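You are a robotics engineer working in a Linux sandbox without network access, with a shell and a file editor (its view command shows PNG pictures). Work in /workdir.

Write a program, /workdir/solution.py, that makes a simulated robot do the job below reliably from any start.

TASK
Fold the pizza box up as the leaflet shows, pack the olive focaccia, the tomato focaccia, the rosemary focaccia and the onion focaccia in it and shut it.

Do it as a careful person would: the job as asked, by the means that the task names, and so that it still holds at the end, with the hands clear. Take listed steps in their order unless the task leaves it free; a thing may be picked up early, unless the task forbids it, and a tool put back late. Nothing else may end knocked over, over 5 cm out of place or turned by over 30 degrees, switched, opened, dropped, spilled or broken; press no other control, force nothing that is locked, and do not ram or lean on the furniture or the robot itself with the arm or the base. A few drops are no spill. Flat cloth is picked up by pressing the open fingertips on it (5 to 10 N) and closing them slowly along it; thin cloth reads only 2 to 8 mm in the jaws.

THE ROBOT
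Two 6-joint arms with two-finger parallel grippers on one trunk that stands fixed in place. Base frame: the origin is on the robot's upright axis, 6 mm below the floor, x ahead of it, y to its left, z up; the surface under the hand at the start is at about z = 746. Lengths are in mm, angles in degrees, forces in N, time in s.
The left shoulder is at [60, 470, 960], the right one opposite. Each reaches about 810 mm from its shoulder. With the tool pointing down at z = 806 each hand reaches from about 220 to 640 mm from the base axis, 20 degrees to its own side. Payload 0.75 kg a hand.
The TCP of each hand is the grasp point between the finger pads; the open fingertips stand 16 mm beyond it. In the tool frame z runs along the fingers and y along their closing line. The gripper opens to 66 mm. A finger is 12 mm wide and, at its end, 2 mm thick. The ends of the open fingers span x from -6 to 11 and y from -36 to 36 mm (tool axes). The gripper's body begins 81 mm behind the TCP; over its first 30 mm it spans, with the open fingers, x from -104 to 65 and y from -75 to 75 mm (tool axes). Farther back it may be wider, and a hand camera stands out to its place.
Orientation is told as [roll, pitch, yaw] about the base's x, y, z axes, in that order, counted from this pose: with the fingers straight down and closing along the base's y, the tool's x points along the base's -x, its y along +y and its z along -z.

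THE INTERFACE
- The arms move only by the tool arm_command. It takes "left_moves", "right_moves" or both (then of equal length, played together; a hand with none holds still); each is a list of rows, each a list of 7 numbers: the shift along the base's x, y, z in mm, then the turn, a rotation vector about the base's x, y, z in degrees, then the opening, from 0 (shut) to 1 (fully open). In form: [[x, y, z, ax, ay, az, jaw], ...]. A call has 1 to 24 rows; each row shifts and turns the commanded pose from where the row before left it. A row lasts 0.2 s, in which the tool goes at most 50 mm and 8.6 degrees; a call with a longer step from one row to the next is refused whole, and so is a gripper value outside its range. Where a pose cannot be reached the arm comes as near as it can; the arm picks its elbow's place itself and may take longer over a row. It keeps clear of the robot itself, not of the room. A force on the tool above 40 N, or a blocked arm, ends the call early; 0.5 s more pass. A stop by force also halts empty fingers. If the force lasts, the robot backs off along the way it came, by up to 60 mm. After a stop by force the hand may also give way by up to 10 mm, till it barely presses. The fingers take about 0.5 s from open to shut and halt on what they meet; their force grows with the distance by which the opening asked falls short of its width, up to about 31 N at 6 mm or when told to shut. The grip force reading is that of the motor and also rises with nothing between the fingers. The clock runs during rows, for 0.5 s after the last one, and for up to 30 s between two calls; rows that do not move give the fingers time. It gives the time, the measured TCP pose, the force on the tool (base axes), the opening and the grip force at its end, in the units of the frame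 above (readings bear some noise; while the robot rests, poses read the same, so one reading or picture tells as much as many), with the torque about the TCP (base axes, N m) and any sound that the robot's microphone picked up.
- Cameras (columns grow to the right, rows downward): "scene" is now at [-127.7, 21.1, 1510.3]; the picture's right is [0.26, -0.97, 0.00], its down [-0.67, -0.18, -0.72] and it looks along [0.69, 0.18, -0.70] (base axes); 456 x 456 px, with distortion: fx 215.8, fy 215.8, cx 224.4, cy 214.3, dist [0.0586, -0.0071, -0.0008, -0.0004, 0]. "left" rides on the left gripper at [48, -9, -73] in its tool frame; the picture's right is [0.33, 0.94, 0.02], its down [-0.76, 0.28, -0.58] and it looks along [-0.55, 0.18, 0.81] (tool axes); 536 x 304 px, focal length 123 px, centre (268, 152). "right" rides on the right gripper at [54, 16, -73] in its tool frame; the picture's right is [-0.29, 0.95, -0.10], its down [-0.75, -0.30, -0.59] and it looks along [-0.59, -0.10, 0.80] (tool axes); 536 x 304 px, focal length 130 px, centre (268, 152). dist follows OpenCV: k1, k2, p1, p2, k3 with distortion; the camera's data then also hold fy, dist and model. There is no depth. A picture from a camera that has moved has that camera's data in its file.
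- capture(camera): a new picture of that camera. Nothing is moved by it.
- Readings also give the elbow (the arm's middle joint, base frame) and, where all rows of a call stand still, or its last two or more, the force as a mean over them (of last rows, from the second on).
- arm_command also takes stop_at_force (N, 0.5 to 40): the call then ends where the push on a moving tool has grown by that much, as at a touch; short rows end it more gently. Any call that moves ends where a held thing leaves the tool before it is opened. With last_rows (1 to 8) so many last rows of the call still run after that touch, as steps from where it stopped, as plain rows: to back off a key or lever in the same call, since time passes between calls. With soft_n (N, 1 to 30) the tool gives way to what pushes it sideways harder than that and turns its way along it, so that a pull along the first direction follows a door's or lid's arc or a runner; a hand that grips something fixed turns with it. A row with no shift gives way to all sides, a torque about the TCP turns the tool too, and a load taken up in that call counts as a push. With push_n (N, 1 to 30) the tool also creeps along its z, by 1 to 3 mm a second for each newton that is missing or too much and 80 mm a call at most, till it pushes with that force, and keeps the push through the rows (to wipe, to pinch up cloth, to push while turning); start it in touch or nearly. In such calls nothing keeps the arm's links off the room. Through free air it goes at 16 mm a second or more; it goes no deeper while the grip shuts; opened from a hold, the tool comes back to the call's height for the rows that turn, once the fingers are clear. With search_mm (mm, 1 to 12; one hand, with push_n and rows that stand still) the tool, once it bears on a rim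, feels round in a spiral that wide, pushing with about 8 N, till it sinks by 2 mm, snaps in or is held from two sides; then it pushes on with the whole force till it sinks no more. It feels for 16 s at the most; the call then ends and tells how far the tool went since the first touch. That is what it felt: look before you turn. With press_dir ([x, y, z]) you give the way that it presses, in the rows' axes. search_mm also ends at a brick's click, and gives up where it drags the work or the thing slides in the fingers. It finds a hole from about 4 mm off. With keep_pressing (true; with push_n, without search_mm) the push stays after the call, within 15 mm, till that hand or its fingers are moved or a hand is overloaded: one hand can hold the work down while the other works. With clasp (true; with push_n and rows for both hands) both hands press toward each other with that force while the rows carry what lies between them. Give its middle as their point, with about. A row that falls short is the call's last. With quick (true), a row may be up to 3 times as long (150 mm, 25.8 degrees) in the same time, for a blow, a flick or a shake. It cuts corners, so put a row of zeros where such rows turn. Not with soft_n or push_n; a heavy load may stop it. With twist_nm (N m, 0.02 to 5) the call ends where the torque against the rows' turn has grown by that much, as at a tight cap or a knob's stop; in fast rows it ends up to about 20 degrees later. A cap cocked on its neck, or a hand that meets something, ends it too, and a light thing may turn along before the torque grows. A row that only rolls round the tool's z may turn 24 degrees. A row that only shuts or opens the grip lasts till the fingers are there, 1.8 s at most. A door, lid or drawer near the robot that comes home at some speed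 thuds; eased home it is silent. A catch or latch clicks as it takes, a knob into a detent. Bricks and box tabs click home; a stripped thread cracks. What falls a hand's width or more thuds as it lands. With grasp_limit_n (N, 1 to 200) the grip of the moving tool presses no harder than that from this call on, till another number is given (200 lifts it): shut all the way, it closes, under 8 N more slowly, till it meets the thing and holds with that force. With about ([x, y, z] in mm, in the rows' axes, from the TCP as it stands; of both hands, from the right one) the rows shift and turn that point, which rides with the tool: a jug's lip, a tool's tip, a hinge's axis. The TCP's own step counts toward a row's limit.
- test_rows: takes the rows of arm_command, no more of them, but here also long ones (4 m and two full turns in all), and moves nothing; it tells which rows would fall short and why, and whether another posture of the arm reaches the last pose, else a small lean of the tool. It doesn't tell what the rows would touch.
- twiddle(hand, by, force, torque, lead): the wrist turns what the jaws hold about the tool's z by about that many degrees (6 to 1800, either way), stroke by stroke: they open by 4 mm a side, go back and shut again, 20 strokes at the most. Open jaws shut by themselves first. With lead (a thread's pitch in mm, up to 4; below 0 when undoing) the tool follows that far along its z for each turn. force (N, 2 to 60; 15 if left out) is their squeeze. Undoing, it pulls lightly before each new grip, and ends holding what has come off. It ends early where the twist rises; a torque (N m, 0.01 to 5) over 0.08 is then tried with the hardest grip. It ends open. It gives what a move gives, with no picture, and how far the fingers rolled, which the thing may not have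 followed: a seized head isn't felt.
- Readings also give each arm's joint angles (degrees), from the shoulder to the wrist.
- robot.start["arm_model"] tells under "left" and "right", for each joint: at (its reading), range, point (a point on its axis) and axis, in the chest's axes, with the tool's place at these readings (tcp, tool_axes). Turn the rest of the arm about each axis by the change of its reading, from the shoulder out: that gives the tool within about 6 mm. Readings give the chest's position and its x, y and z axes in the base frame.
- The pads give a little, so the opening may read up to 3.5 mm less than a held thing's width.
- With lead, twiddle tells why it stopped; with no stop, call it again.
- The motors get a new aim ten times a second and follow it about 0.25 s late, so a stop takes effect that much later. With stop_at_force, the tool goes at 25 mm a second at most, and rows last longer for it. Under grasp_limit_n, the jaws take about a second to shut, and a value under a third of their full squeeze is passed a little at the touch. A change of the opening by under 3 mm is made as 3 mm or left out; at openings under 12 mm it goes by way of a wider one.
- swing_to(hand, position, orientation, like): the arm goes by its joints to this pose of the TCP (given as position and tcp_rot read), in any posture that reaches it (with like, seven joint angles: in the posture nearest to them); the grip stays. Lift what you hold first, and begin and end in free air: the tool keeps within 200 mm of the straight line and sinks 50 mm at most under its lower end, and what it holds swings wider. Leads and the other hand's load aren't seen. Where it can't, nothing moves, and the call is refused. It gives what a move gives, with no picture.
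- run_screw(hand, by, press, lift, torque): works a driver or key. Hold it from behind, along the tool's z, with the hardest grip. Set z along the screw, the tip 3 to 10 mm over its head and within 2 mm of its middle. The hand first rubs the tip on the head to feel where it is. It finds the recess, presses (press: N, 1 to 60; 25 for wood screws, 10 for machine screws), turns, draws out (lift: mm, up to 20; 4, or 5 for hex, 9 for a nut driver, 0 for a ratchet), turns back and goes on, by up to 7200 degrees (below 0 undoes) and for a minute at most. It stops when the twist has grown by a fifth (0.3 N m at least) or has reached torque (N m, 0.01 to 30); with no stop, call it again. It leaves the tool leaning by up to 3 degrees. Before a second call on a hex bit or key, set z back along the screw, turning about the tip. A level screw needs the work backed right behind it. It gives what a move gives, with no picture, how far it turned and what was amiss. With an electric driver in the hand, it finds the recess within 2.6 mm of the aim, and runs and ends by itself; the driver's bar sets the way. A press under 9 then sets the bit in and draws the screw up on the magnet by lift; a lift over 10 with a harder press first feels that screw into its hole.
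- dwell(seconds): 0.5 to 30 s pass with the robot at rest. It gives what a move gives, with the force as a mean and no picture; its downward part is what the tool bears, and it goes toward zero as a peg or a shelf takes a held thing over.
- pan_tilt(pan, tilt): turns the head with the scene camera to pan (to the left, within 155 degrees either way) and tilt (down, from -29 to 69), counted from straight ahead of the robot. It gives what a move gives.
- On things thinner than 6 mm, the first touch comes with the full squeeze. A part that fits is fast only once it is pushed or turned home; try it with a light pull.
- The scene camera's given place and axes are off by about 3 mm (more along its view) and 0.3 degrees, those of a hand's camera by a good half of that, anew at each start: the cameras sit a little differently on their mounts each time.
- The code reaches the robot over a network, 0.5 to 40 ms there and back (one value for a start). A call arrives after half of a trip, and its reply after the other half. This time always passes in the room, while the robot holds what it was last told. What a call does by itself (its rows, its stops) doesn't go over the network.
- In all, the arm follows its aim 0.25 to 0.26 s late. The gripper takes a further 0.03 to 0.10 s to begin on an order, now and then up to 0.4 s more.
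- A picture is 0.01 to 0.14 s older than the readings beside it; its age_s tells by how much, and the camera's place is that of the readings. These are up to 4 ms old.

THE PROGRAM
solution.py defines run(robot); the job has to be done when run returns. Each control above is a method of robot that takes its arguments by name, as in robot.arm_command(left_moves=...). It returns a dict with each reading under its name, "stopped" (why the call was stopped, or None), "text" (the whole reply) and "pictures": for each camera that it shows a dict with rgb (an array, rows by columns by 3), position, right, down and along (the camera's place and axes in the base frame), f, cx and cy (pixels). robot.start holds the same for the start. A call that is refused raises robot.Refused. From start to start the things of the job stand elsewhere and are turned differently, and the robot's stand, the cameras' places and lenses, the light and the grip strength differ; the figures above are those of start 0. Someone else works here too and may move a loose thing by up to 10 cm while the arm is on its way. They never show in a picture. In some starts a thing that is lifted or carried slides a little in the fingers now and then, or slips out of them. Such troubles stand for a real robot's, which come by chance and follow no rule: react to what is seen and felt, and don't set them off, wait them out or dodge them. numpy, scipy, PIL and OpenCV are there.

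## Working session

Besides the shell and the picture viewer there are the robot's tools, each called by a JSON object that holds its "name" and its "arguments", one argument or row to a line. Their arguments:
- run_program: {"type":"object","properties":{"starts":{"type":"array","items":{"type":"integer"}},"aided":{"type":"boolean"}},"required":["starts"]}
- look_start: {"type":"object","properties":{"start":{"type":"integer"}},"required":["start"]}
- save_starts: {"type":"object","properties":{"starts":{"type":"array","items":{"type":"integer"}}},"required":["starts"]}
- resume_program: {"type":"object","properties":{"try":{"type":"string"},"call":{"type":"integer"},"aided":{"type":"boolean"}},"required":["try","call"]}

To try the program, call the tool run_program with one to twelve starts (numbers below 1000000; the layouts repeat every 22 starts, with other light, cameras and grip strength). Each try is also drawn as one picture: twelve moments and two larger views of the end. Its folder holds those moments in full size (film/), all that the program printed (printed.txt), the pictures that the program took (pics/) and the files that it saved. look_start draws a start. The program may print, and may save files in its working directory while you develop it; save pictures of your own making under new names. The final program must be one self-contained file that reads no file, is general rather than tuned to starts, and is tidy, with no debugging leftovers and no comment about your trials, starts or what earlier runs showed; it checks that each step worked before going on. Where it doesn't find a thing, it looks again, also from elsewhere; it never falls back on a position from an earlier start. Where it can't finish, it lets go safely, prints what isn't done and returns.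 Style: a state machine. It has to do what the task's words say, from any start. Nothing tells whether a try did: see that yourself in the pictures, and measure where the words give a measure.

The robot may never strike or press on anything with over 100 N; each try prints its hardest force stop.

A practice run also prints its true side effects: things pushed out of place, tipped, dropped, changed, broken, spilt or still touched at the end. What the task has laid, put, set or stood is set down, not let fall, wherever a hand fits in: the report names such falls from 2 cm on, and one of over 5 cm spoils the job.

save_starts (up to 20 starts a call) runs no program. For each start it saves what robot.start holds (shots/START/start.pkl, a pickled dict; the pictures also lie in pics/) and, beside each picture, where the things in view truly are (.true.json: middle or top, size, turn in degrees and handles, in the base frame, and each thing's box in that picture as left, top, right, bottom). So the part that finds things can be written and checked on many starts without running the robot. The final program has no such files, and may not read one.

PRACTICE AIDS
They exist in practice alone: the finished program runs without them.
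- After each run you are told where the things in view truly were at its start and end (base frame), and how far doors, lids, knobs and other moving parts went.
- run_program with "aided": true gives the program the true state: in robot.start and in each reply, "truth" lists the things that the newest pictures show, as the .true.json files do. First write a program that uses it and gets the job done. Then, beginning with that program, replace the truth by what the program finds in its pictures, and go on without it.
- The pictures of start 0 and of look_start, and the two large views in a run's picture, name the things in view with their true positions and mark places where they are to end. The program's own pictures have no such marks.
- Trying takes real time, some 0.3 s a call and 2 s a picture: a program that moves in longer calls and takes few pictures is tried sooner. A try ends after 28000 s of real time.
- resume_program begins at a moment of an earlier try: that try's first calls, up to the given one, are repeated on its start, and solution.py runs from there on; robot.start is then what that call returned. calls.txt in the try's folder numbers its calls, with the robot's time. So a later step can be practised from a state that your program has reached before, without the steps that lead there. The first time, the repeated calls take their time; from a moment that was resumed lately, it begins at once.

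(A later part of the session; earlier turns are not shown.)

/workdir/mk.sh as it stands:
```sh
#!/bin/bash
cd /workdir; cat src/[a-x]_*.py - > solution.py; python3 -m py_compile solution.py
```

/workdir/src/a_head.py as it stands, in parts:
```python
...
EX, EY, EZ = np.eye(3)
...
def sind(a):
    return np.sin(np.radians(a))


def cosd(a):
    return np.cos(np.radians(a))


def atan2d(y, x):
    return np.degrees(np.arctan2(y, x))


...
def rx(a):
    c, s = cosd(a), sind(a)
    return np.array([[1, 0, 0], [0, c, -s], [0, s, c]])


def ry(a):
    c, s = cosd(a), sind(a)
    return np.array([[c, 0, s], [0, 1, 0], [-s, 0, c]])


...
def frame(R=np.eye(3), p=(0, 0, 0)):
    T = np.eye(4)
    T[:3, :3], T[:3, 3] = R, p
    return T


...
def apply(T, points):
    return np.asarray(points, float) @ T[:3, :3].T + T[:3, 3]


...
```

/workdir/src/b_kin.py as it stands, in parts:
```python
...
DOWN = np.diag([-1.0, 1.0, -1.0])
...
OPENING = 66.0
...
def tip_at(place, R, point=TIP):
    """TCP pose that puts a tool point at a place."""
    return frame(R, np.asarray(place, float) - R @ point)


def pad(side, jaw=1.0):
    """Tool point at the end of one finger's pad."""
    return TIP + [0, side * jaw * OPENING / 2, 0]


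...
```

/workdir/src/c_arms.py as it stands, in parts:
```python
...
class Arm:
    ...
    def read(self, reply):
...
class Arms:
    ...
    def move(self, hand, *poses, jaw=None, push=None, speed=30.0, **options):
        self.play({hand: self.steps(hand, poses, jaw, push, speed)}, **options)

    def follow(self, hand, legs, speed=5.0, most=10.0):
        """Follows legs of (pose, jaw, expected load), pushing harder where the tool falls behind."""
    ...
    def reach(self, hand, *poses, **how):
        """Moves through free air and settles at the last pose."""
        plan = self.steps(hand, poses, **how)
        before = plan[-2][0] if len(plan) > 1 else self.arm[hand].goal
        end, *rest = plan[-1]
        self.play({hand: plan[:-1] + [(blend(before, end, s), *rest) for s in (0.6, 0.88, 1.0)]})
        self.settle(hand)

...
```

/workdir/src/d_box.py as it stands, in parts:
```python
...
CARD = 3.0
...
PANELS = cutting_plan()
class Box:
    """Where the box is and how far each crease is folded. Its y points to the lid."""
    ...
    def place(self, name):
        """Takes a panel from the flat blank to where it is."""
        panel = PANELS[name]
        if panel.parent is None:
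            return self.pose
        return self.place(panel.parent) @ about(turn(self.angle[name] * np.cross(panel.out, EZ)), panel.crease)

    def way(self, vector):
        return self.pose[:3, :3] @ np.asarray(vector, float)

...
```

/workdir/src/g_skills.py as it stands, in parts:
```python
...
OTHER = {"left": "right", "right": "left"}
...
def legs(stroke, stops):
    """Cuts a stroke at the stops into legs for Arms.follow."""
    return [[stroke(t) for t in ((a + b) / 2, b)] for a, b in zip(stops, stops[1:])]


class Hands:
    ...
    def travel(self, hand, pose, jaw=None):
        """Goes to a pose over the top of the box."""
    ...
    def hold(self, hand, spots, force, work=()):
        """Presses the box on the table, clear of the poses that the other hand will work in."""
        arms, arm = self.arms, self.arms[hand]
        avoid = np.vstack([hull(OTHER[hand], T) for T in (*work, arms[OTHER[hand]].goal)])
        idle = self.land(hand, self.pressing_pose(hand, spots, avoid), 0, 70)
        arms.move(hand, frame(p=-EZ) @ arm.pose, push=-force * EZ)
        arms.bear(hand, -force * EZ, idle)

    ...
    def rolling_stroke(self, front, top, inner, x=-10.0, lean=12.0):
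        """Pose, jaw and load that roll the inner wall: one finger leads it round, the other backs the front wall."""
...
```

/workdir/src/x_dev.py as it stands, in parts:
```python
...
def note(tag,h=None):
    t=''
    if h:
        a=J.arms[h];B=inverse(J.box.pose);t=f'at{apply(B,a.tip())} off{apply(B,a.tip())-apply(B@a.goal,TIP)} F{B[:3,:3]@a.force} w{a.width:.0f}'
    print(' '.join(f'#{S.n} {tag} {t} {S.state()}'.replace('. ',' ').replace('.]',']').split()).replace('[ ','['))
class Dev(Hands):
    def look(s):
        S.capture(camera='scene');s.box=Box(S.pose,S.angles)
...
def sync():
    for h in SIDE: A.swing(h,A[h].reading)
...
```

```bash
cd /workdir && cat src/c_arms.py src/d_box.py
```

```text
# ---------------------------------------------------------------- moving the arms

JOINT_FRICTION = np.array([0.34, 0.72, 0.52, 0.15, 0.15, 0.3])
JOINT_STIFFNESS = np.array([1.25, 4.8, 3.7, 1.2, 2.0, 0.4])


class Arm:
    """What is known of one arm: readings, their errors and the pose last commanded."""

    def __init__(self, hand, reply):
        self.hand = hand
        self.zero = np.zeros(6)
        self.shift = np.zeros(3)
        self.jaw = 1.0
        self.push = np.zeros(3)
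        self.read(reply)
        self.anchor()

    def read(self, reply):
        h = self.hand
        R = Rotation.from_euler("xyz", reply[h + "_tcp_rot"], degrees=True).as_matrix() @ DOWN
        self.reading = frame(R, reply[h + "_position"])
        self.q = np.delete(reply[h + "_joint angles"], 2)
        exact = joints_for(h, self.reading)
        if exact is not None and np.abs(exact - self.q).max() < 2:
            self.q = exact
        self.force = np.array(reply.get(h + "_mean force", reply[h + "_force"]), float)
        self.width = reply[h + "_grip_width"]

    def anchor(self):
        """Takes the present reading as the commanded pose."""
        self.command = self.reading
        self.aim = self.ordered = self.q_before = self.q.copy()
        self.sense = np.zeros(6)
        self.bias = np.zeros(6)
        self.goal = self.pose

    @property
    def pose(self):
        """Best estimate of where the tool truly is."""
        return frame(p=self.shift) @ forward(self.hand, self.q + self.zero)

    def tip(self, point=TIP):
        return apply(self.pose, point)

    def levers(self, q):
        """How the fingertips move with each joint, in metres a radian."""
        here = apply(forward(self.hand, q), TIP)
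        return np.array([apply(forward(self.hand, q + d), TIP) - here for d in 0.0573 * np.eye(6)])

    def strain(self, q):
        """How far each soft joint must be led to bear the arm and exert self.push."""
        level = sind(q[1] + q[2])
        sag = np.array([0, -0.9 * sind(q[1] + 11) - 0.6 * level, -0.55 * level, 0, 0, 0])
        return sag + (self.levers(q) @ self.push / JOINT_STIFFNESS if self.push.any() else 0.0)

    def stiffness(self):
        """Newtons at the fingertips for each millimetre that they are held off their command."""
        levers = self.levers(self.q)
        return np.linalg.inv(17.45 * levers.T @ (levers / JOINT_STIFFNESS[:, None]))

    def row_to(self, goal, jaw, push):
        """The row that takes the tool to a true pose, leading each joint by its friction."""
        q = joints_for(self.hand, frame(p=-self.shift) @ goal)
        if q is None:
            raise Trouble(f"the {self.hand} hand cannot reach its goal")
        q, self.push = q - self.zero, push
        self.sense = np.clip(self.sense + (q - self.aim) / 0.12, -1, 1)
        self.ordered = q + self.bias + JOINT_FRICTION * self.sense + self.strain(q)
        command = forward(self.hand, self.ordered)
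        shift = command[:3, 3] - self.command[:3, 3]
        spin = turn_vector(command[:3, :3] @ self.command[:3, :3].T)
        share = min(1.0, 49 / (np.linalg.norm(shift) + 1e-9), 8.5 / (np.linalg.norm(spin) + 1e-9))
        self.command = frame(turn(share * spin) @ self.command[:3, :3], self.command[:3, 3] + share * shift)
        self.aim, self.goal, self.jaw = q, goal, jaw
        return [float(v) for v in (*(share * shift), *(share * spin), np.clip(jaw, 0, 1))]

    def learn(self):
        """In free air, splits each joint's lag behind its command into friction and sag."""
        lag = self.ordered - self.q - self.strain(self.q)
        sliding = self.sense * (self.q - self.q_before) > 0.12
        held = np.clip(self.bias, lag - JOINT_FRICTION, lag + JOINT_FRICTION)
        self.bias += 0.6 * (np.where(sliding, lag - JOINT_FRICTION * np.sign(self.sense), held) - self.bias)
        self.sense = np.clip((lag - self.bias) / JOINT_FRICTION, -1, 1)
        self.aim = self.q.copy()


class Arms:
    """Moves both arms along paths of true poses."""

    def __init__(self, robot):
        self.robot = robot
        self.arm = {h: Arm(h, robot.start) for h in SIDE}
        self.sounds = []

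    def __getitem__(self, hand):
        return self.arm[hand]

    def take(self, reply):
        for arm in self.arm.values():
            arm.read(reply)
        self.sounds += [str(v) for k, v in reply.items() if "sound" in k or "heard" in k]
        return reply

    def chain(self, hand, marks, speed=30.0):
        """Cuts a path through marks of (pose, jaw, push) into rows; speed is in mm a row."""
        arm = self.arm[hand]
        rows = [(arm.goal, arm.jaw, arm.push)]
        for pose, jaw, push in marks:
            last, last_jaw, last_push = rows[-1]
            far = np.linalg.norm(pose[:3, 3] - last[:3, 3]) / speed
            spin = np.linalg.norm(turn_vector(pose[:3, :3] @ last[:3, :3].T)) / min(6.5, 1.5 + speed / 2)
            n = int(np.ceil(max(1, far, spin, 3 * abs(jaw - last_jaw), np.linalg.norm(push - last_push) / 3)))
            rows += [(blend(last, pose, s, TIP), last_jaw + s * (jaw - last_jaw), last_push + s * (push - last_push))
                     for s in np.arange(1, n + 1) / n]
        return rows[1:]

    def steps(self, hand, poses, jaw=None, push=None, speed=30.0):
        arm = self.arm[hand]
        jaw = arm.jaw if jaw is None else jaw
        push = arm.push if push is None else np.asarray(push, float)
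        return self.chain(hand, [(pose, jaw, push) for pose in poses or [arm.goal]], speed)

    def play(self, plans, **options):
        """Plays the steps of one or both hands together."""
        count = max(len(p) for p in plans.values())
        plans = {h: p + p[-1:] * (count - len(p)) for h, p in plans.items()}
        for h, plan in plans.items():
            self.arm[h].q_before = self.arm[h].q
            if min(joint_margin(h, step[0]) for step in plan) < -20:
                raise Trouble(f"a path of the {h} hand is out of reach")
        for i in range(0, count, 24):
            rows = {h + "_moves": [self.arm[h].row_to(*s) for s in p[i:i + 24]] for h, p in plans.items()}
            reply = self.take(self.robot.arm_command(**rows, **options))
            short = [f"{k}: {v}" for k, v in reply.items() if "out of reach" in k]
            if short or reply["stopped"]:
                for h in plans:
                    self.arm[h].anchor()
                raise Trouble(reply["stopped"] or short[0])

    def move(self, hand, *poses, jaw=None, push=None, speed=30.0, **options):
        self.play({hand: self.steps(hand, poses, jaw, push, speed)}, **options)

    def follow(self, hand, legs, speed=5.0, most=10.0):
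        """Follows legs of (pose, jaw, expected load), pushing harder where the tool falls behind."""
        arm, extra = self.arm[hand], np.zeros(3)
        for leg in legs:
            self.play({hand: self.chain(hand, [(pose, jaw, load + extra) for pose, jaw, load in leg], speed)})
            extra += 0.6 * arm.stiffness() @ (apply(arm.goal, TIP) - arm.tip())
            extra *= min(1.0, most / (np.linalg.norm(extra) + 1e-9))
            yield extra

    def bear(self, hand, force, idle):
        """With the fingertips stuck on something, trims the push until the reading matches."""
        arm = self.arm[hand]
        for _ in range(2):
            missing = force + arm.force - idle
            if np.linalg.norm(missing) < 3.5:
                break
            self.move(hand, push=arm.push + 0.8 * missing)

    def settle(self, hand, within=1.5, tries=2):
        """In free air, corrects the command until the tool rests at its goal."""
        arm = self.arm[hand]
        for _ in range(tries):
            if np.linalg.norm(arm.tip() - apply(arm.goal, TIP)) < within:
                break
            arm.learn()
            self.move(hand, arm.goal)

    def reach(self, hand, *poses, **how):
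        """Moves through free air and settles at the last pose."""
        plan = self.steps(hand, poses, **how)
        before = plan[-2][0] if len(plan) > 1 else self.arm[hand].goal
        end, *rest = plan[-1]
        self.play({hand: plan[:-1] + [(blend(before, end, s), *rest) for s in (0.6, 0.88, 1.0)]})
        self.settle(hand)

    def swing(self, hand, pose):
        """Goes to a pose given outright, after which the commanded pose is known exactly."""
        angles = Rotation.from_matrix(pose[:3, :3] @ DOWN).as_euler("xyz", degrees=True)
        q = joints_for(hand, pose)
        self.take(self.robot.swing_to(hand=hand, position=pose[:3, 3].tolist(), orientation=angles.tolist(),
                                      like=np.insert(q, 2, 0).tolist()))
        arm = self.arm[hand]
        arm.anchor()
        arm.command, arm.ordered = pose, q

    def nudge(self, hand, offset, **how):
        self.move(hand, frame(p=offset) @ self.arm[hand].goal, **how)

    def wait(self, seconds):
        self.take(self.robot.dwell(seconds=seconds))


# ---------------------------------------------------------------- the box

CARD = 3.0
ENDS = {"far": 1, "near": -1}


def symmetric(half):
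    return half + [(-x, y) for x, y in half[::-1]]


def cutting_plan():
    """Each panel of the flat blank: its parent, a point on its crease, its way out from there, its outline."""
    plan = {
        "base": (None, (0, 0), (0, 1), symmetric([(101.5, -81.5), (101.5, 81.5)])),
        "front": ("base", (0, -81.5), (0, -1), symmetric([(100.5, -129.6), (100.5, -81.5)])),
        "top": ("front", (0, -129.6), (0, -1), symmetric([(99.5, -136.4), (99.5, -129.6)])),
        "inner": ("top", (0, -136.4), (0, -1),
                  symmetric([(36, -181.7), (39, -184.8), (73, -184.8), (76, -181.7), (98, -181.7), (99, -136.4)])),
        "back": ("base", (0, 81.5), (0, 1), symmetric([(100.5, 81.5), (100.5, 129.7)])),
        "lid": ("back", (0, 129.7), (0, 1), symmetric([(97, 129.7), (97, 282.5)])),
        "flap": ("lid", (0, 282.5), (0, 1), symmetric([(95, 282.5), (79.3, 322.5)])),
    }
    for end, s in ENDS.items():
        for name, parent, crease, out, outline in (
                ("side", "base", (101.5, 0), (1, 0), [(101.5, -78), (149.8, -78), (149.8, 78), (101.5, 78)]),
                ("front ear", end + " side", (125, -78.1), (0, -1),
                 [(103, -137), (138.5, -137), (148.3, -118), (148.3, -78.1), (103, -78.1)]),
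                ("back ear", end + " side", (125, 78.1), (0, 1),
                 [(103.5, 78.1), (147, 78.1), (147, 114), (136.5, 132.2), (103.5, 132.2)]),
                ("wing", "lid", (97, 206), (1, 0),
                 [(97, 135.5), (104.5, 135.5), (127, 161), (135.5, 179), (135.5, 262.5), (97, 276)])):
            plan[f"{end} {name}"] = (parent, (s * crease[0], crease[1]), (s * out[0], out[1]),
                                     [(s * x, y) for x, y in outline[::s]])
    return {name: Panel(parent, np.array([*crease, 0.0]), np.array([*out, 0.0]), np.c_[outline, np.zeros(len(outline))])
            for name, (parent, crease, out, outline) in plan.items()}


Panel = collections.namedtuple("Panel", "parent crease out outline")
PANELS = cutting_plan()


class Box:
    """Where the box is and how far each crease is folded. Its y points to the lid."""

    def __init__(self, pose, angle=None):
        self.pose = pose
        self.angle = dict(dict.fromkeys(PANELS, 0.0), **(angle or {}))

    def folded(self, angles):
        return Box(self.pose, dict(self.angle, **angles))

    def place(self, name):
        """Takes a panel from the flat blank to where it is."""
        panel = PANELS[name]
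        if panel.parent is None:
            return self.pose
        return self.place(panel.parent) @ about(turn(self.angle[name] * np.cross(panel.out, EZ)), panel.crease)

    def way(self, vector):
        return self.pose[:3, :3] @ np.asarray(vector, float)

    def balls(self, names=PANELS):
        """Balls along the rims of the panels."""
        rims = []
        for name in names:
            corners = apply(self.place(name), PANELS[name].outline)
            rims += [np.linspace(a, b, int(np.linalg.norm(b - a) / 12) + 2) for a, b in zip(corners, np.roll(corners, 1, 0))]
        points = np.vstack(rims)
        return np.c_[points, np.full(len(points), CARD / 2)]
```

```bash
cd /workdir && cat src/g_skills.py src/x_dev.py; cat /tmp/t.py
```

```text
# ---------------------------------------------------------------- handling card

OTHER = {"left": "right", "right": "left"}
CREASE_MOMENT = 1.72
BODY_FRONT, BODY_TOP = 178.0, 852.0


def stretch(hand, T):
    """Distance of the wrist from the shoulder."""
    return np.linalg.norm(T[:3, 3] - HAND * T[:3, 2] - shoulder(hand))


def unease(hand, T, jaw=1.0):
    """How awkward a pose is for an arm: 0 when it is comfortable and clear of the robot's body."""
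    x, _, z, r = hull(hand, T, jaw).T
    body = np.maximum(x - r - BODY_FRONT, z - r - BODY_TOP).min()
    return max(0, stretch(hand, T) - 530) / 4 + 1.5 * max(0, 12 - joint_margin(hand, T)) + 2 * max(0, 18 - body)


def attitudes(hand, place):
    """Ways for a tool to point down at a place, each with a small cost for being unusual."""
    out = atan2d(*(place - shoulder(hand))[1::-1])
    leans = [(0, 0)] + list(itertools.product((10, 19, 27, 35), (-35, 0, 35)))
    return [(attitude(out + yaw, lean, out + toward), lean / 8 + abs(yaw) / 60 + abs(toward) / 20)
            for yaw in range(-120, 121, 40) for lean, toward in leans]


def easy_attitude(hand, place, poses_with):
    """The most comfortable attitude for work with the shut fingertips; poses_with gives that work's poses."""
    return min(attitudes(hand, place), key=lambda option: option[1] + max(unease(hand, T, 0) for T in poses_with(option[0])))[0]


def legs(stroke, stops):
    """Cuts a stroke at the stops into legs for Arms.follow."""
    return [[stroke(t) for t in ((a + b) / 2, b)] for a, b in zip(stops, stops[1:])]


class Hands:
    """Ways of holding the box and of folding its panels."""

    def land(self, hand, pose, jaw, clear=60.0):
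        """Comes down on a surface expected at pose; returns the force reading from before the touch."""
        arms, arm = self.arms, self.arms[hand]
        self.travel(hand, frame(p=clear * EZ) @ pose, jaw)
        arms.reach(hand, frame(p=16 * EZ) @ pose, speed=18)
        idle, lag = arm.force, arm.tip()[2] - apply(arm.goal, TIP)[2]
        for drop in (19, 5, 5, 5):
            arms.nudge(hand, -drop * EZ, speed=4)
            if arm.tip()[2] - apply(arm.goal, TIP)[2] - max(lag, 0) > 3:
                return idle
        raise Trouble(f"the {hand} hand found nothing under it")

    def travel(self, hand, pose, jaw=None):
        """Goes to a pose over the top of the box."""
        arm = self.arms[hand]
        way = [forward(hand, q) for q in np.linspace(joints_for(hand, arm.goal), joints_for(hand, pose), 9)]
        things = self.box.balls()
        for lift in range(0, 300, 20):
            low = min(arm.goal[2, 3], pose[2, 3]) + lift
            path = [frame(p=max(0, low - T[2, 3]) * EZ) @ T for T in way]
            if min(gap(hull(hand, T), things) for T in path[1:-1]) > 14:
                break
        self.arms.move(hand, *path, pose, jaw=jaw, push=ZERO)

    def pressing_pose(self, hand, spots, avoid):
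        """The most comfortable way to put the shut fingertips on one of the spots, clear of the balls."""
        walls = self.box.balls()
        walls = walls[walls[:, 2] > self.box.pose[2, 3] + 12]

        def options():
            for rank, spot in enumerate(spots):
                place = apply(self.box.pose, [*spot, CARD / 2])
                for R, cost in attitudes(hand, place):
                    T = tip_at(place, R)
                    balls = hull(hand, T, 0)
                    crowding = max(0, 35 - gap(balls, avoid)) + 2 * max(0, 14 - gap(balls, walls))
                    yield unease(hand, T, 0) + crowding + cost + 3 * rank, T

        return min(options(), key=lambda option: option[0])[1]

    def hold(self, hand, spots, force, work=()):
        """Presses the box on the table, clear of the poses that the other hand will work in."""
        arms, arm = self.arms, self.arms[hand]
        avoid = np.vstack([hull(OTHER[hand], T) for T in (*work, arms[OTHER[hand]].goal)])
        idle = self.land(hand, self.pressing_pose(hand, spots, avoid), 0, 70)
        arms.move(hand, frame(p=-EZ) @ arm.pose, push=-force * EZ)
        arms.bear(hand, -force * EZ, idle)

    def let_go(self, hand, up=70.0):
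        arm = self.arms[hand]
        self.arms.move(hand, frame(p=2 * EZ) @ arm.pose, frame(p=up * EZ) @ arm.pose, push=ZERO, speed=12)

    def park(self, hand):
        self.travel(hand, frame(attitude(-25 * SIDE[hand]), [330, 370 * SIDE[hand], self.box.pose[2, 3] + 200]))

    def drag(self, target, spots):
        """Slides the box over the table with a fingertip of each hand on it."""
        arms, start = self.arms, self.box.pose
        for hand, spot in spots.items():
            places = [apply(T, [*spot, CARD / 2]) for T in (start, target)]
            R = easy_attitude(hand, places[0], lambda R: [tip_at(p, R) for p in places])
            self.land(hand, tip_at(places[0], R), 0, 70)
            arms.move(hand, frame(p=-EZ) @ arms[hand].pose, push=-6 * EZ)
        far = max(np.linalg.norm(apply(target, [*spot, 0]) - apply(start, [*spot, 0])) for spot in spots.values())
        plans = {}
        for hand in spots:
            goal = arms[hand].goal
            spot = apply(inverse(start) @ goal, TIP)
            plans[hand] = [(tip_at(apply(blend(start, target, s), spot), goal[:3, :3]), 0.0, arms[hand].push)
                           for s in np.linspace(0, 1, int(far / 9) + 4)]
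        arms.play(plans)
        for _ in range(2):
            short = {h: (apply(arms[h].goal, TIP) - arms[h].tip()) * [1, 1, 0] for h in spots}
            if max(np.linalg.norm(v) for v in short.values()) > 4:
                arms.play({h: arms.steps(h, [], push=arms[h].push + arms[h].stiffness() @ v) for h, v in short.items()})
        arms.play({h: arms.steps(h, [frame(p=up * EZ) @ arms[h].pose for up in (2, 70)], push=ZERO, speed=12) for h in spots})

    def prying_pose(self, hand, name, lean=8.0):
        """Maps a point of the box to the pose with one pad on it, facing the panel's edge; also gives that pad."""
        out = PANELS[name].out
        yaw = 90 if out[0] else 0
        R = attitude(yaw, lean, atan2d(-out[1], -out[0]))
        point = pad(np.sign(R[:, 1] @ out))
        return (lambda p: self.box.pose @ tip_at(p, R, point)), point

    def pry(self, hand, name, length, along, moment, top=50):
        """Presses a pad against the edge of a flat panel and takes it up by friction, so that it stays off the table.

        Returns the crease as it was felt, and the angle reached."""
        arms, arm, holder = self.arms, self.arms[hand], self.arms[OTHER[hand]]
        pose_at, point = self.prying_pose(hand, name)
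        out, crease = PANELS[name].out, PANELS[name].crease + along
        squeeze, held = max(6.0, 3 * moment / length), holder.push

        def felt():
            return apply(inverse(self.box.pose), arm.tip(point))

        def go(place, push, speed=3):
            counter = self.box.way(-0.7 * (push @ out) * out)
            arms.play({hand: arms.steps(hand, [pose_at(place)], push=self.box.way(push), speed=speed),
                       holder.hand: arms.steps(holder.hand, [], push=held + counter)})

        self.land(hand, pose_at(crease + (length + 10) * out - CARD / 2 * EZ), 1)
        crease[2] = felt()[2]
        go(crease + (length - 2) * out - EZ, -3 * out - EZ, 2)
        crease[:2] = (felt() - length * out)[:2]
        anchor = holder.tip()
        go(crease + length * out - EZ, -squeeze * out)
        lead, radius, reached = 1.5, length, 0.0
        for angle in np.array([0.15, 0.4, 0.7, 1]) * top:
            ray, across = out * cosd(angle) + EZ * sind(angle), EZ * cosd(angle) - out * sind(angle)
            go(crease + radius * ray + lead * across, moment / length * min(1, angle / 16) * across - squeeze * ray, length / 16)
            off = felt() - crease
            note(f'pry {angle:.0f} {off@ray-length:.0f},{off@across:.0f}',hand)
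            if np.hypot(off @ out, off[2]) < length - 14 or -self.box.way(ray) @ arm.force > -0.3 * squeeze:
                break
            reached = atan2d(off[2], off @ out)
            lead, radius = np.clip(lead - 0.6 * off @ across, -3, 8), min(radius, off @ ray + 3)
        go(crease + (length + 12) * out + (off[2] + 8) * EZ, ZERO, 7)
        return crease + CARD / 2 * EZ + (holder.tip() - anchor) @ self.box.way(out) * out, reached

    def side_stroke(self, name, crease, angle):
        """Pose, jaw and load of the pad that pushes a side over."""
        pose_at, _ = self.prying_pose("left", name)
        out = PANELS[name].out
        ray, across = out * cosd(angle) + EZ * sind(angle), EZ * cosd(angle) - out * sind(angle)
        if angle < 82:
            height = np.clip(48.3 * sind(angle) - 14, 2, 34)
            place = 48.3 * ray - (48.3 * sind(angle) - height) * (EZ + 0.14 * out)
            load = 6 * across - np.clip((65 - angle) / 6, 0, 6) * ray
        else:
            place, load = 35 * ray, 7.5 * across
        return pose_at(crease + place - CARD / 2 * across + 25 * EY), 1.0, self.box.way(load)

    def fold_side(self, end, over=135):
        name, s = end + " side", ENDS[end]
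        work = [self.side_stroke(name, PANELS[name].crease, a)[0] for a in (46, 90, over)]
        self.hold("right", [(-45 * s, -30), (-25 * s, -45), (0, -60)], 27, work)
        crease, reached = self.pry("left", name, 48.3, 5 * EY, 156 * CREASE_MOMENT)
        note(f'reached {reached:.0f}','right')
        if reached > 28:
            angles = [0.6 * reached - 8, 50, 70, 90, 110, 128, over, over]
            self.arms.move("left", frame(p=self.box.way(12 * s * EX)) @ self.side_stroke(name, crease, angles[0])[0], speed=8)
            for _ in self.arms.follow("left", [[self.side_stroke(name, crease, t) for t in (a, (a + b) / 2, b)]
                                               for a, b in zip(angles, angles[1:])]):
                note(_,'left')
            self.arms.wait(3)
            back = [self.side_stroke(name, crease, t)[0] for t in (over, 120, 100, 82, 66)]
            self.arms.move("left", *back, frame(p=45 * EZ) @ back[-1], push=ZERO, speed=7)
        self.let_go("right")

    def ear_stroke(self, hand, name):
        """Maps an ear's angle to the pose with the shut fingers against its outer face."""
        panel, s = PANELS[name], ENDS[name.split()[0]]

        def pose_at(R, angle, off=0.0, up=0.0):
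            T = self.box.folded({name: angle}).place(name)
            flank = FINGERS @ R.T
            flank = flank[flank[:, 2] < 24] @ T[:3, :3]
            radius = np.clip(42 - np.average(flank @ panel.out, weights=np.exp(flank[:, 2] / 2)), 30, 56)
            place = panel.crease + radius * panel.out - 4 * s * EX - (CARD / 2 + flank[:, 2].max() + off) * EZ
            return tip_at(apply(T, place) + up * EZ, R)

        best = easy_attitude(hand, apply(self.box.pose, panel.crease),
                             lambda R: [pose_at(R, 0, 14), pose_at(R, 90), pose_at(R, 155)])
        return functools.partial(pose_at, best)

    def fold_ear(self, hand, name, over=158):
        pose_at, start = self.ear_stroke(hand, name), self.box.angle[name]
        self.travel(hand, pose_at(start, 14, 45), 0)
        self.arms.reach(hand, pose_at(start, 14), speed=15)
        self.arms.move(hand, *map(pose_at, np.linspace(start, over, 12)), speed=7)
        self.arms.settle(hand)
        self.arms.wait(3)
        self.look();note('ear',hand)
        self.arms.move(hand, *map(pose_at, np.linspace(over, 75, 6)), pose_at(75, 0, 45), speed=10)

    def tipping_stroke(self, s, angle):
        """Pose, jaw and load of a grip on a side that swings the base up about the front crease."""
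        swing = about(rx(angle), PANELS["front"].crease)
        pose = tip_at(apply(swing, [104 * s, 55, 24]), rx(0.45 * angle - 15) @ attitude(90, 6, 90 + 90 * s))
        return self.box.pose @ pose, 0.0, self.box.way(min(4, angle / 4) * swing[:3, 2])

    def crease_front(self, top=72):
        arms = self.arms
        s = min(ENDS.values(), key=lambda s: sum(unease("left", self.tipping_stroke(s, a)[0]) for a in (0, top)))
        self.hold("right", [(0, -99)], 19, [self.tipping_stroke(s, a)[0] for a in (0, top)])
        grip = self.tipping_stroke(s, 0)[0]
        self.travel("left", frame(p=50 * EZ) @ grip, 1)
        arms.reach("left", grip, speed=15)
        arms.move("left", jaw=0, grasp_limit_n=18)
        note('grip','left')
        angles = np.linspace(0, top, 4)
        for _ in arms.follow("left", [[self.tipping_stroke(s, t) for t in ((a + b) / 2, b)] for a, b in zip(angles, angles[1:])], 8, 4):
            note(_,'left')
        arms.wait(2);self.look();note('top','right')
        arms.move("right", arms["right"].pose, push=-6 * EZ)
        arms.move("left", *[self.tipping_stroke(s, a)[0] for a in np.linspace(top, 0.6 * top - 6, 4)], push=ZERO, speed=10)
        self.let_go("right", 30)
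        arms.nudge("right", self.box.way([0, -60, 110]))
        arms.move("left", *[self.tipping_stroke(s, a)[0] for a in np.linspace(0.6 * top - 6, 0, 4)], speed=10)
        arms.move("left", jaw=1, grasp_limit_n=200)
        self.let_go("left")

    def hooking_stroke(self, front, slope):
        """Pose, jaw and load of a grip on the inner wall, which stands at slope to the table."""
        box = self.box.folded({"front": front, "top": 12, "inner": slope - front - 12})
        return box.place("inner") @ tip_at([0, -152, 0], rx(90) @ ry(-8) @ DOWN), 0.0, -np.interp(front, [18, 33], [8, 2]) * EZ

    def hook_inner(self, hand="left", top=148):
        arms = self.arms
        T = inverse(self.box.pose) @ self.box.place("inner")
        edge, root = apply(T, [0, -181.7, 0]), apply(T, [0, -151, 0])
        astride = self.box.pose @ tip_at([0, (edge[1] + root[1]) / 2, root[2]], rx(5) @ ry(-8) @ DOWN)
        self.travel(hand, frame(p=45 * EZ) @ astride, 1)
        arms.reach(hand, astride, speed=15)
        arms.move(hand, jaw=0)
        self.look();note('pinched',hand)
        ideal = self.hooking_stroke(33, 85)[0]
        self.box.pose = frame(p=(arms[hand].tip() - apply(ideal, TIP)) * [1, 1, 0]) @ self.box.pose
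        for _ in arms.follow(hand, legs(lambda s: self.hooking_stroke(33 - 15 * s, 85 + (top - 85) * s), [0, 0.5, 1]), 8, 4):
            note(_,hand)
        arms.wait(3);S.capture(camera='right');note('hook',hand)
        arms.move(hand, *[self.hooking_stroke(18 + 14 * s, top + (98 - top) * s)[0] for s in (0.5, 1)], push=ZERO, speed=10)
        arms.move(hand, jaw=1)
        self.let_go(hand)

    def rolling_stroke(self, front, top, inner, x=-10.0, lean=12.0):
        """Pose, jaw and load that roll the inner wall: one finger leads it round, the other backs the front wall."""
        box = self.box.folded({"front": front, "top": top, "inner": inner})
        T, slope = inverse(box.pose) @ box.place("inner"), front + top + inner
        place = apply(T, [x, -167, -CARD / 2 - np.interp(slope, [150, 200], [2, 0])])
        outside = -82 - 48 * cosd(front)
        jaw = np.interp(slope, [140, 175, 200, 225], [0, 1, 1, np.clip((place[1] - outside) / OPENING, 0, 1)])
        R = ry(-lean) @ rx(np.interp(slope, [130, 225], [22, 3])) @ DOWN
        force = np.interp(slope, [100, 130, 180], [3, 8, 10])
        return box.pose @ tip_at(place, R, pad(1, jaw)), jaw, box.way(force * T[:3, 2] * [1, slope < 205, 1])

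    def roll_inner(self, hand="right"):
        f, t, i = (self.box.angle[n] for n in ("front", "top", "inner"))
        way = np.array([(f, t, i), (f + 16, t + 12, i + 10), (66, t + 15, i + 12), (82, t + 18, i + 12), (83, 45, i + 13),
                        (85, 65, max(i + 13, 75)), (87, 80, 83), (89, 90, 88)])

        def stroke(s):
            return self.rolling_stroke(*[np.interp(s, range(len(way)), column) for column in way.T])

        self.hold(OTHER[hand], [(0, 35), (-30, 40), (0, 50)], 22, [stroke(s)[0] for s in (3, 4, 7)])
        self.look()
        before = frame(p=self.box.way([0, -16, 0])) @ stroke(0)[0]
        self.travel(hand, frame(p=50 * EZ) @ before, 0)
        self.arms.reach(hand, before, speed=15)
        for _ in self.arms.follow(hand, legs(stroke, range(len(way))), most=6):
            S.capture(camera='left');note(_,hand)
        self.arms.move(hand, jaw=0, push=ZERO)


import pickle
np.set_printoptions(precision=0,suppress=True,linewidth=200)
SH={'front wall':'front','wall top':'top','inner wall':'inner','left front ear':'near front ear','right front ear':'far front ear','left side':'near side','right side':'far side','back wall':'back','left back ear':'near back ear','right back ear':'far back ear','lid':'lid','left lid wing':'near wing','right lid wing':'far wing','lid flap':'flap'}
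def short(k): return ''.join(w[0] for w in k.split()) if ' ' in k else k
PIV={'front':(0,-81.5),'near side':(-101.5,0),'far side':(101.5,0),'back':(0,81.5)}
class Spy:
    def __init__(s,r):
        s.r=r;s.start=r.start;s.Refused=r.Refused;s.last=r.start;s.truth=[];s.log=[];s.n=0;s.angles={};s.pose=None;s.tr(r.start);s.said={}
    def tr(s,o):
        if 'truth' not in o: return
        s.truth=o['truth'];s.angles.update({SH[t['name'][10:]]:t['now'] for t in s.truth if 'now' in t})
        T={t['name']:t for t in s.truth}
        if 'pizza box' not in T: return
        b=T['pizza box'];A=[(0,0)];B=[b['centre'][:2]];s.tilt=b['tilt']
        for n,t in T.items():
            k=SH.get(n[10:])
            if k in PIV: A.append(PIV[k]);B.append(t['pivot'][:2])
        A=np.array(A);B=np.array(B);a=A-A.mean(0);c=B-B.mean(0)
        s.yaw=y=atan2d((a[:,0]*c[:,1]-a[:,1]*c[:,0]).sum(),(a*c).sum()) if len(A)>2 else b['yaw']
        s.pose=frame(rz(y),[*(B.mean(0)-rz(y)[:2,:2]@A.mean(0)),b['centre'][2]-.3])
    def __getattr__(s,n):
        def f(**kw):
            o=getattr(s.r,n)(**kw);s.n+=1
            if 'left_position' in o: s.last=o
            s.tr(o)
            for k,v in o.items():
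                if not any(w in k for w in('left_','right_','chest','head','allow','truth','pictures','text','taken')) and k not in('t','stopped'): print('   !!',s.n,k,v) if n!='test_rows' else 0
            s.log.append((n,kw,o,s.last,s.pose,dict(s.angles)));return o
        return f
    def state(s):
        ch={k:v for k,v in s.angles.items() if abs(v-s.said.get(k,0))>=1};s.said.update(ch)
        return (f"{s.pose[:2,3]}y{s.yaw:.0f}"+(f" tilt{s.tilt:.0f} " if s.tilt>.5 else ' ') if s.pose is not None else '')+' '.join(f'{short(k)}={v:.0f}' for k,v in sorted(ch.items()))
def note(tag,h=None):
    t=''
    if h:
        a=J.arms[h];B=inverse(J.box.pose);t=f'at{apply(B,a.tip())} off{apply(B,a.tip())-apply(B@a.goal,TIP)} F{B[:3,:3]@a.force} w{a.width:.0f}'
    print(' '.join(f'#{S.n} {tag} {t} {S.state()}'.replace('. ',' ').replace('.]',']').split()).replace('[ ','['))
class Dev(Hands):
    def look(s):
        S.capture(camera='scene');s.box=Box(S.pose,S.angles)
def release(h,up=50):
    S.arm_command(**{h+'_moves':[[0,0,up/5,0,0,0,A[h].jaw]]*5+[[0,0,0,0,0,0,A[h].jaw]]});A.take(S.last);A[h].push=np.zeros(3);A.swing(h,A[h].reading)
def sync():
    for h in SIDE: A.swing(h,A[h].reading)
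def run(robot):
    global S,A,J
    S=Spy(robot);J=Dev();A=J.arms=Arms(S)
    A['left'].zero=np.array([0.52,0.64,-0.39,-2.88,1.02,0.08]);A['right'].zero=np.array([0.21,-0.8,0.96,0.22,-1.66,-4.16])
    for h in SIDE: A[h].anchor();A[h].jaw=min(1,A[h].width/66)
    J.look()
    try: trial()
    finally: pickle.dump(S.log,open('log.pkl','wb'))
def trial():
    sync();J.look()
    J.crease_front();J.park('right');J.look();note('CALL')
    if J.box.angle['front']<33: return
    J.hook_inner();J.look();note('CALL')
    if J.box.angle['inner']<33: return
    J.drag(frame(rz(0),[365,90,J.box.pose[2,3]]),{'left':(0,200),'right':(0,-20)});J.look();note('CALL')
    J.roll_inner();J.look();note('CALL','right')
```

```bash
cd /workdir && ls runs | tail -5 && ls runs/040_start20 runs/040_start20/pics | head -60 && cat show.sh mont.py lg.py && cat runs/040_start20/printed.txt
```

```text
036_start20
037_start20
038_start20
039_start20
040_start20
runs/040_start20:
calls.txt
film
film.png
log.pkl
pics
printed.txt
solution.py

runs/040_start20/pics:
219_scene.json
219_scene.png
220_scene.json
220_scene.png
223_scene.json
223_scene.png
241_scene.json
241_scene.png
251_scene.json
251_scene.png
257_scene.json
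257_scene.png
261_right.json
261_right.png
265_scene.json
265_scene.png
283_scene.json
283_scene.png
292_scene.json
292_scene.png
298_left.json
298_left.png
300_left.json
300_left.png
302_left.json
302_left.png
304_left.json
304_left.png
306_left.json
306_left.png
#!/bin/bash
cat $(ls -d /workdir/runs/* | tail -1)/printed.txt | sed 's/, 7[345][0-9].0\]/]/; s/\.0\b//g; s/  */ /g' | sed -n "${1:-1,200}p"
import sys,pickle,glob,numpy as np,cv2
from PIL import Image
d=sorted(glob.glob('/workdir/runs/*'))[-1] if len(sys.argv)<2 or sys.argv[1]=='-' else glob.glob(f'/workdir/runs/{sys.argv[1]}*')[0]
L=pickle.load(open(d+'/log.pkl','rb'));ims=[]
for i,l in enumerate(L):
    if l[0]=='capture':
        c=l[1]['camera'];im=l[2]['pictures'][c]['rgb']
        if c=='scene':
            from cam import proj
            u,v=proj(l[2]['pictures'][c],[380,50,790])[0].astype(int);im=cv2.resize(im[v-51:v+51,max(0,u-90):u+90],(536,304),interpolation=cv2.INTER_CUBIC)
        else: im=im[::-1,::-1]
        im=(255*(im/255.)**.8).astype('uint8').copy();cv2.putText(im,f'#{i+1} {c}',(4,296),0,.55,(255,255,0),2);ims.append(im)
if len(sys.argv)>2: ims=eval('[ims[i] for i in np.r_[%s] if i<len(ims)]'%sys.argv[2])
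print(d,len(ims));ims+=[ims[0]*0]*(-len(ims)%3)
Image.fromarray(np.vstack([np.hstack(ims[i:i+3]) for i in range(0,len(ims),3)])).save('/workdir/pics/m.png')
import sys,pickle,glob,numpy as np
np.set_printoptions(precision=0,suppress=True,linewidth=220)
exec(open('src/a_head.py').read()+open('src/b_kin.py').read())
d=sorted(glob.glob('/workdir/runs/*'))[-1] if sys.argv[1]=='-' else glob.glob(f'/workdir/runs/{sys.argv[1]}*')[0]
L=pickle.load(open(d+'/log.pkl','rb'));said={}
short=lambda k:''.join(w[0] for w in k.split()) if ' ' in k else k
for i in range(int(sys.argv[2])-1,min(len(L),int(sys.argv[3]))):
    n,kw,o,last,pose,ang=L[i][:6];t=f'{i+1} {n[:3]}'
    for h in SIDE:
        if h+'_moves' in kw or kw.get('hand')==h:
            T=frame(Rotation.from_euler('xyz',last[h+'_tcp_rot'],degrees=True).as_matrix()@DOWN,last[h+'_position'])
            t+=f" {h[0].upper()}{len(kw.get(h+'_moves',[]))} {apply((inverse(pose) if pose is not None else np.eye(4))@T,TIP)}r{np.array(last[h+'_tcp_rot'])}F{np.array(last[h+'_force'])}w{last[h+'_grip_width']:.0f}"
        else: t+=f" {h[0]}F{np.array(last[h+'_force'])}"
    ch={k:v for k,v in ang.items() if abs(v-said.get(k,0))>=1};said.update(ch)
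    t+=(f' {pose[:3,3]} ' if pose is not None else '')+' '.join(f'{short(k)}={v:.0f}' for k,v in ch.items())
    print(' '.join(t.replace('. ',' ').replace('.]',']').split()).replace('[ ','['))
#15 grip at[-104 58 25] off[-0 3 1] F[1 -1 -1] w2 [392 160]y1 fbe=-7 ffe=86 fs=78 nfe=93 ns=84
#16 [0 -1 -1] at[-103 34 78] off[1 0 1] F[-1 2 -4] w3 [393 153]y1 tilt24 back=-2 front=24
#17 [-1 1 1] at[-104 -9 116] off[0 -1 -2] F[0 3 -5] w3 [393 133]y1 tilt47 front=48
#18 [-1 2 3] at[-103 -62 133] off[1 -0 -4] F[-0 6 -8] w3 [394 105]y1 tilt71 ffe=84 front=71 nfe=92 ns=85
#20 top at[1 -44 -69] off[0 0 1] F[-0 -2 20] w0 [394 105]y1 tilt71
#29 CALL [399 165]y11 back=-0 front=36 inner=1 ns=72 top=5
#35 pinched at[2 -136 42] off[1 -1 1] F[-1 2 2] w2 [400 152]y11 front=14 inner=47 top=21
#36 [-0 -0 0] at[2 -121 37] off[2 2 -2] F[2 -2 2] w2 [405 144]y11 front=11 inner=86 top=18
#37 [-1 1 4] at[-2 -115 17] off[-2 5 -10] F[1 1 4] w2 [404 138]y9 front=0 inner=129 top=16
#39 hook at[-2 -115 17] off[-2 5 -10] F[1 -0 4] w2 [404 138]y9
#43 CALL [401 144]y11 front=17 inner=73 top=8
#60 CALL [379 95]y4 nfe=79
#75 [-1 -3 3] at[-15 -103 52] off[-5 4 -4] F[-2 -6 2] w0 [381 93]y4 front=33 inner=102 nfe=81 top=11
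#77 [1 -2 2] at[-13 -99 50] off[-5 3 1] F[-5 -5 11] w63 [381 93]y4 ffe=112 fs=81 front=60 nfe=123 ns=75
#79 [4 2 -2] at[-13 -88 48] off[-4 1 4] F[-9 -6 17] w66 [381 93]y4 ffe=132 fs=91 front=74 nfe=157 ns=92
#81 [3 1 -5] at[-8 -72 50] off[2 8 14] F[-10 -9 20] w47 [381 93]y4 ffe=128 nfe=160 ns=94
#83 [2 3 -5] at[-6 -70 51] off[4 3 24] F[-13 -17 31] w44 [382 95]y4 ffe=125 front=75 inner=106
   !! 84 stops so far 1, the hardest at 42 N
   !! 84 stopped in row 2 (right hand) the force on the tool passed its limit at 42 N (the readings are from after the stop); the commanded pose is now the measured one
Traceback (most recent call last):
  File "solution.py", line 788, in run
    try: trial()
         ~~~~~^^
  File "solution.py", line 797, in trial
    J.roll_inner();J.look();note('CALL','right')
    ~~~~~~~~~~~~^^
  File "solution.py", line 733, in roll_inner
    for _ in self.arms.follow(hand, legs(stroke, range(len(way))), most=6):
             ~~~~~~~~~~~~~~~~^^^^^^^^^^^^^^^^^^^^^^^^^^^^^^^^^^^^^^^^^^^^^
  File "solution.py", line 323, in follow
    self.play({hand: self.chain(hand, [(pose, jaw, load + extra) for pose, jaw, load in leg], speed)})
    ~~~~~~~~~^^^^^^^^^^^^^^^^^^^^^^^^^^^^^^^^^^^^^^^^^^^^^^^^^^^^^^^^^^^^^^^^^^^^^^^^^^^^^^^^^^^^^^^^^
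  File "solution.py", line 314, in play
    raise Trouble(reply["stopped"] or short[0])
<run_path>.Trouble: stopped in row 2 (right hand): the force on the tool passed its limit at 42 N (the readings are from after the stop); the commanded pose is now the measured one
```

View /workdir/start0/pics/000_scene.png

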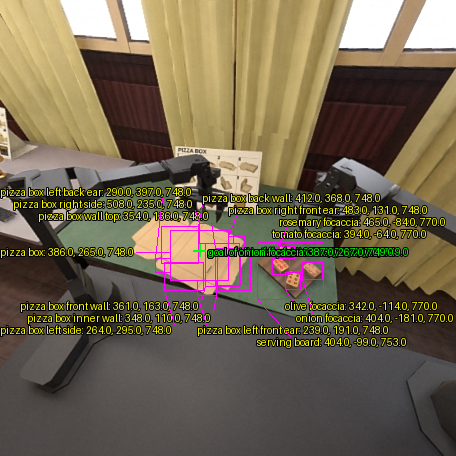

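```bash
cd /workdir && python3 - <<'E'
import json
t=json.load(open('shots/20/pics/000_scene.true.json'))
for x in (t if isinstance(t,list) else t.get('things',t)):
    if 'now' in x: print({k:v for k,v in x.items() if k not in('box','size','centre','axis','pivot','yaw','tilt','handle')})
s=open('src/g_skills.py').read()
i=s.index('    def rolling_stroke')
s=s[:i]+'''    def rolling_stroke(self, front, slope=0.0, tilt=48.0, x=-10.0, lean=12.0):
        """Pose, jaw and load of the hand whose outer finger raises the front wall and whose inner one rolls it over."""
        ray, across = EZ * sind(front) - EY * cosd(front), EY * sind(front) + EZ * cosd(front)
        outer = (PANELS["front"].crease + x * EX + np.interp(slope, [180, 235], [38, 24]) * ray
                 - (CARD / 2 + 14 * max(0, sind(90 - tilt - front))) * across)
        width, load = OPENING, 8 * across
        if slope:
            box = Box(np.eye(4), {"front": front, "top": slope - front - 80, "inner": 80})
            span = apply(box.place("inner"), [x, -167, -CARD / 2]) - outer
            tilt, width, load = max(0, atan2d(span[2], span[1])), np.linalg.norm(span), 2 * EY - 12 * EZ * (slope > 175)
        jaw = width / OPENING
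        return self.box.pose @ tip_at(outer, rx(tilt) @ ry(-lean) @ DOWN, pad(-1, jaw)), jaw, self.box.way(load)

    def roll_inner(self, hand="right", upright=88):
        arms, start = self.arms, self.box.angle["front"]
        self.hold(OTHER[hand], [(0, 35), (-30, 40), (0, 50)], 22, [self.rolling_stroke(upright, s)[0] for s in (0, 235)])
        self.look()
        before = frame(p=self.box.way([0, -18, 2])) @ self.rolling_stroke(start)[0]
        self.travel(hand, before @ frame(p=-60 * EZ), 1)
        arms.reach(hand, before, speed=15)
        for _ in arms.follow(hand, legs(self.rolling_stroke, np.linspace(start, upright, 4)), most=6):
            S.capture(camera='left');note(_,hand)
        for _ in arms.follow(hand, legs(functools.partial(self.rolling_stroke, upright), [170, 174, 195, 215, 235]), most=6):
            S.capture(camera='left');note(_,hand)
        arms.move(hand, self.box.pose @ tip_at([-10, -78.1, 22], ry(-12) @ DOWN), jaw=0, push=-6 * EZ, speed=3)


'''
open('src/g_skills.py','w').write(s)
E
./mk.sh <<'E'
def trial():
    sync();J.look()
    J.roll_inner();S.capture(camera='left');J.look();note('CALL','right')
E
```

```text
{'name': 'pizza box front wall', 'moves': 'turns', 'now': -0.0, 'shut_open': [90.0, 0.0]}
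{'name': 'pizza box wall top', 'moves': 'turns', 'now': -0.0, 'shut_open': [90.0, 0.0]}
{'name': 'pizza box left side', 'moves': 'turns', 'now': 0.0, 'shut_open': [90.0, 0.0]}
{'name': 'pizza box left front ear', 'handles': [[269.0, -80.0, 737.0]], 'moves': 'turns', 'now': -0.0, 'shut_open': [90.0, 0.0]}
{'name': 'pizza box inner wall', 'handles': [[384.0, -128.0, 737.0]], 'moves': 'turns', 'now': -0.0, 'shut_open': [90.0, 0.0]}
{'name': 'pizza box back wall', 'moves': 'turns', 'now': -0.0, 'shut_open': [90.0, 0.0]}
{'name': 'pizza box right side', 'moves': 'turns', 'now': 0.0, 'shut_open': [90.0, 0.0]}
{'name': 'pizza box right front ear', 'handles': [[506.0, -85.0, 737.0]], 'moves': 'turns', 'now': -0.0, 'shut_open': [90.0, 0.0]}
{'name': 'pizza box left back ear', 'handles': [[274.0, 176.0, 737.0]], 'moves': 'turns', 'now': 0.0, 'shut_open': [90.0, 0.0]}
```

{"name": "resume_program", "arguments": {
  "try": "040_start20",
  "call": 237,
  "aided": true
}}

```text
start 20: the program crashed; ended at 409 s after 29 calls; force stops 1, the hardest at 40 N; side effects: focaccia box is still touched; focaccia box roll is still touched; focaccia box inner is still touched; picture: runs/041_start20/film.png
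truly, at the start (base frame, mm): pizza box middle [388.0, 48.0, 737.0], turned -1.0 degrees; olive focaccia middle [294.0, -323.0, 758.0], turned -96.0 degrees; pizza box inside top [388.0, 49.0, 738.0], turned -1.0 degrees; tomato focaccia middle [346.0, -236.0, 758.0], turned -102.0 degrees; rosemary focaccia middle [368.0, -342.0, 758.0], turned 90.0 degrees; onion focaccia middle [452.0, -270.0, 758.0], turned -172.0 degrees; pizza box front wall middle [386.0, -58.0, 737.0], turned to -0.0 degrees (shut 90.0, open 0.0); pizza box wall top middle [385.0, -86.0, 737.0], turned to -0.0 degrees (shut 90.0, open 0.0); pizza box left side middle [262.0, 50.0, 737.0], turned to 0.0 degrees (shut 90.0, open 0.0); pizza box left front ear middle [260.0, -57.0, 737.0], turned to -0.0 degrees (shut 90.0, open 0.0); pizza box inner wall middle [385.0, -112.0, 737.0], turned to -0.0 degrees (shut 90.0, open 0.0); pizza box back wall middle [390.0, 153.0, 737.0], turned to -0.0 degrees (shut 90.0, open 0.0); pizza box right side middle [513.0, 45.0, 737.0], turned to 0.0 degrees (shut 90.0, open 0.0); pizza box right front ear middle [511.0, -62.0, 737.0], turned to -0.0 degrees (shut 90.0, open 0.0); serving board middle [365.0, -292.0, 742.0], turned -119.0 degrees; pizza box left back ear middle [264.0, 155.0, 737.0], turned to 0.0 degrees (shut 90.0, open 0.0)
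truly, at the end (base frame, mm): pizza box middle [381.0, 97.0, 737.0], turned 4.0 degrees; olive focaccia middle [294.0, -323.0, 758.0], turned -96.0 degrees; pizza box inside top [380.0, 98.0, 738.0], turned 4.0 degrees; tomato focaccia middle [346.0, -236.0, 758.0], turned -102.0 degrees; rosemary focaccia middle [368.0, -342.0, 758.0], turned 90.0 degrees; onion focaccia middle [452.0, -270.0, 758.0], turned -172.0 degrees; pizza box inner wall middle [384.0, 45.0, 791.0], turned to 74.8 degrees (shut 90.0, open 0.0); pizza box wall top middle [386.0, 21.0, 788.0], turned to 9.8 degrees (shut 90.0, open 0.0); pizza box front wall middle [386.0, 18.0, 761.0], turned to 95.5 degrees (shut 90.0, open 0.0); pizza box back wall middle [373.0, 202.0, 737.0], turned to 0.1 degrees (shut 90.0, open 0.0); pizza box left front ear middle [302.0, 28.0, 766.0], turned to 121.3 degrees (shut 90.0, open 0.0); pizza box left side middle [274.0, 89.0, 760.0], turned to 76.7 degrees (shut 90.0, open 0.0); pizza box right side middle [487.0, 104.0, 760.0], turned to 76.9 degrees (shut 90.0, open 0.0); pizza box left back ear middle [267.0, 194.0, 760.0], turned to -0.0 degrees (shut 90.0, open 0.0); pizza box right back ear middle [483.0, 209.0, 759.0], turned to -7.1 degrees (shut 90.0, open 0.0); pizza box lid middle [367.0, 302.0, 737.0], turned to -0.1 degrees (shut 90.0, open 0.0)
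truly, parts that move: pizza box front wall turns from 90 (shut) to 0 (open) degrees: -0 at the start, -0 to 96.6 on the way, 95.5 at the end; pizza box wall top turns from 90 (shut) to 0 (open) degrees: -0 at the start, -0 to 20.6 on the way, 9.8 at the end; pizza box left side turns from 90 (shut) to 0 (open) degrees: 0 at the start, 0 to 85.2 on the way, 76.7 at the end; pizza box left front ear turns from 90 (shut) to 0 (open) degrees: -0 at the start, -0 to 121.3 on the way, 121.3 at the end; pizza box inner wall turns from 90 (shut) to 0 (open) degrees: -0 at the start, -0 to 130 on the way, 74.8 at the end; pizza box back wall turns from 90 (shut) to 0 (open) degrees: -0 at the start, -1.9 to 0.4 on the way, 0.1 at the end; pizza box right side turns from 90 (shut) to 0 (open) degrees: 0 at the start, 0 to 77.5 on the way, 76.9 at the end; pizza box right front ear turns from 90 (shut) to 0 (open) degrees: -0 at the start, -0 to 126.5 on the way, 120.1 at the end
#18 [-1 -3 0] at[-12 -83 53] off[-2 7 5] F[1 -2 -7] w66 [380 95]y4 fbe=-7 ffe=84 fs=78 front=50 inner=73 nfe=79 ns=72 top=8
#20 [-2 -5 1] at[-12 -75 58] off[-2 2 -0] F[1 -6 -4] w66 [380 95]y4 front=65
#22 [-1 -4 0] at[-13 -61 62] off[-3 1 0] F[-2 -8 2] w66 [380 95]y4 ffe=91 front=91 inner=68 nfe=105 top=7
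#24 [1 1 -2] at[-11 -65 54] off[-1 4 5] F[-3 -6 5] w39 [380 95]y4 ffe=112 front=95 inner=67 nfe=110 ns=73
#26 [2 3 -5] at[-10 -62 55] off[-0 5 14] F[-7 -10 24] w37 [380 95]y4 ffe=126 fs=76 front=97 nfe=115 ns=75 top=12
#28 [2 3 -5] at[-10 -61 57] off[0 7 24] F[-10 -16 32] w34 [380 95]y4 ffe=122 ns=76 top=15
   !! 29 stops so far 1, the hardest at 40 N
   !! 29 stopped in row 2 (right hand) the force on the tool passed its limit at 40 N (the readings are from after the stop); the commanded pose is now the measured one
Traceback (most recent call last):
  File "solution.py", line 786, in run
    try: trial()
         ~~~~~^^
  File "solution.py", line 790, in trial
    J.roll_inner();S.capture(camera='left');J.look();note('CALL','right')
    ~~~~~~~~~~~~^^
  File "solution.py", line 731, in roll_inner
    for _ in arms.follow(hand, legs(functools.partial(self.rolling_stroke, upright), [170, 174, 195, 215, 235]), most=6):
             ~~~~~~~~~~~^^^^^^^^^^^^^^^^^^^^^^^^^^^^^^^^^^^^^^^^^^^^^^^^^^^^^^^^^^^^^^^^^^^^^^^^^^^^^^^^^^^^^^^^^^^^^^^^
  File "solution.py", line 323, in follow
    self.play({hand: self.chain(hand, [(pose, jaw, load + extra) for pose, jaw, load in leg], speed)})
    ~~~~~~~~~^^^^^^^^^^^^^^^^^^^^^^^^^^^^^^^^^^^^^^^^^^^^^^^^^^^^^^^^^^^^^^^^^^^^^^^^^^^^^^^^^^^^^^^^^
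  File "solution.py", line 314, in play
    raise Trouble(reply["stopped"] or short[0])
<run_path>.Trouble: stopped in row 2 (right hand): the force on the tool passed its limit at 40 N (the readings are from after the stop); the commanded pose is now the measured one
```

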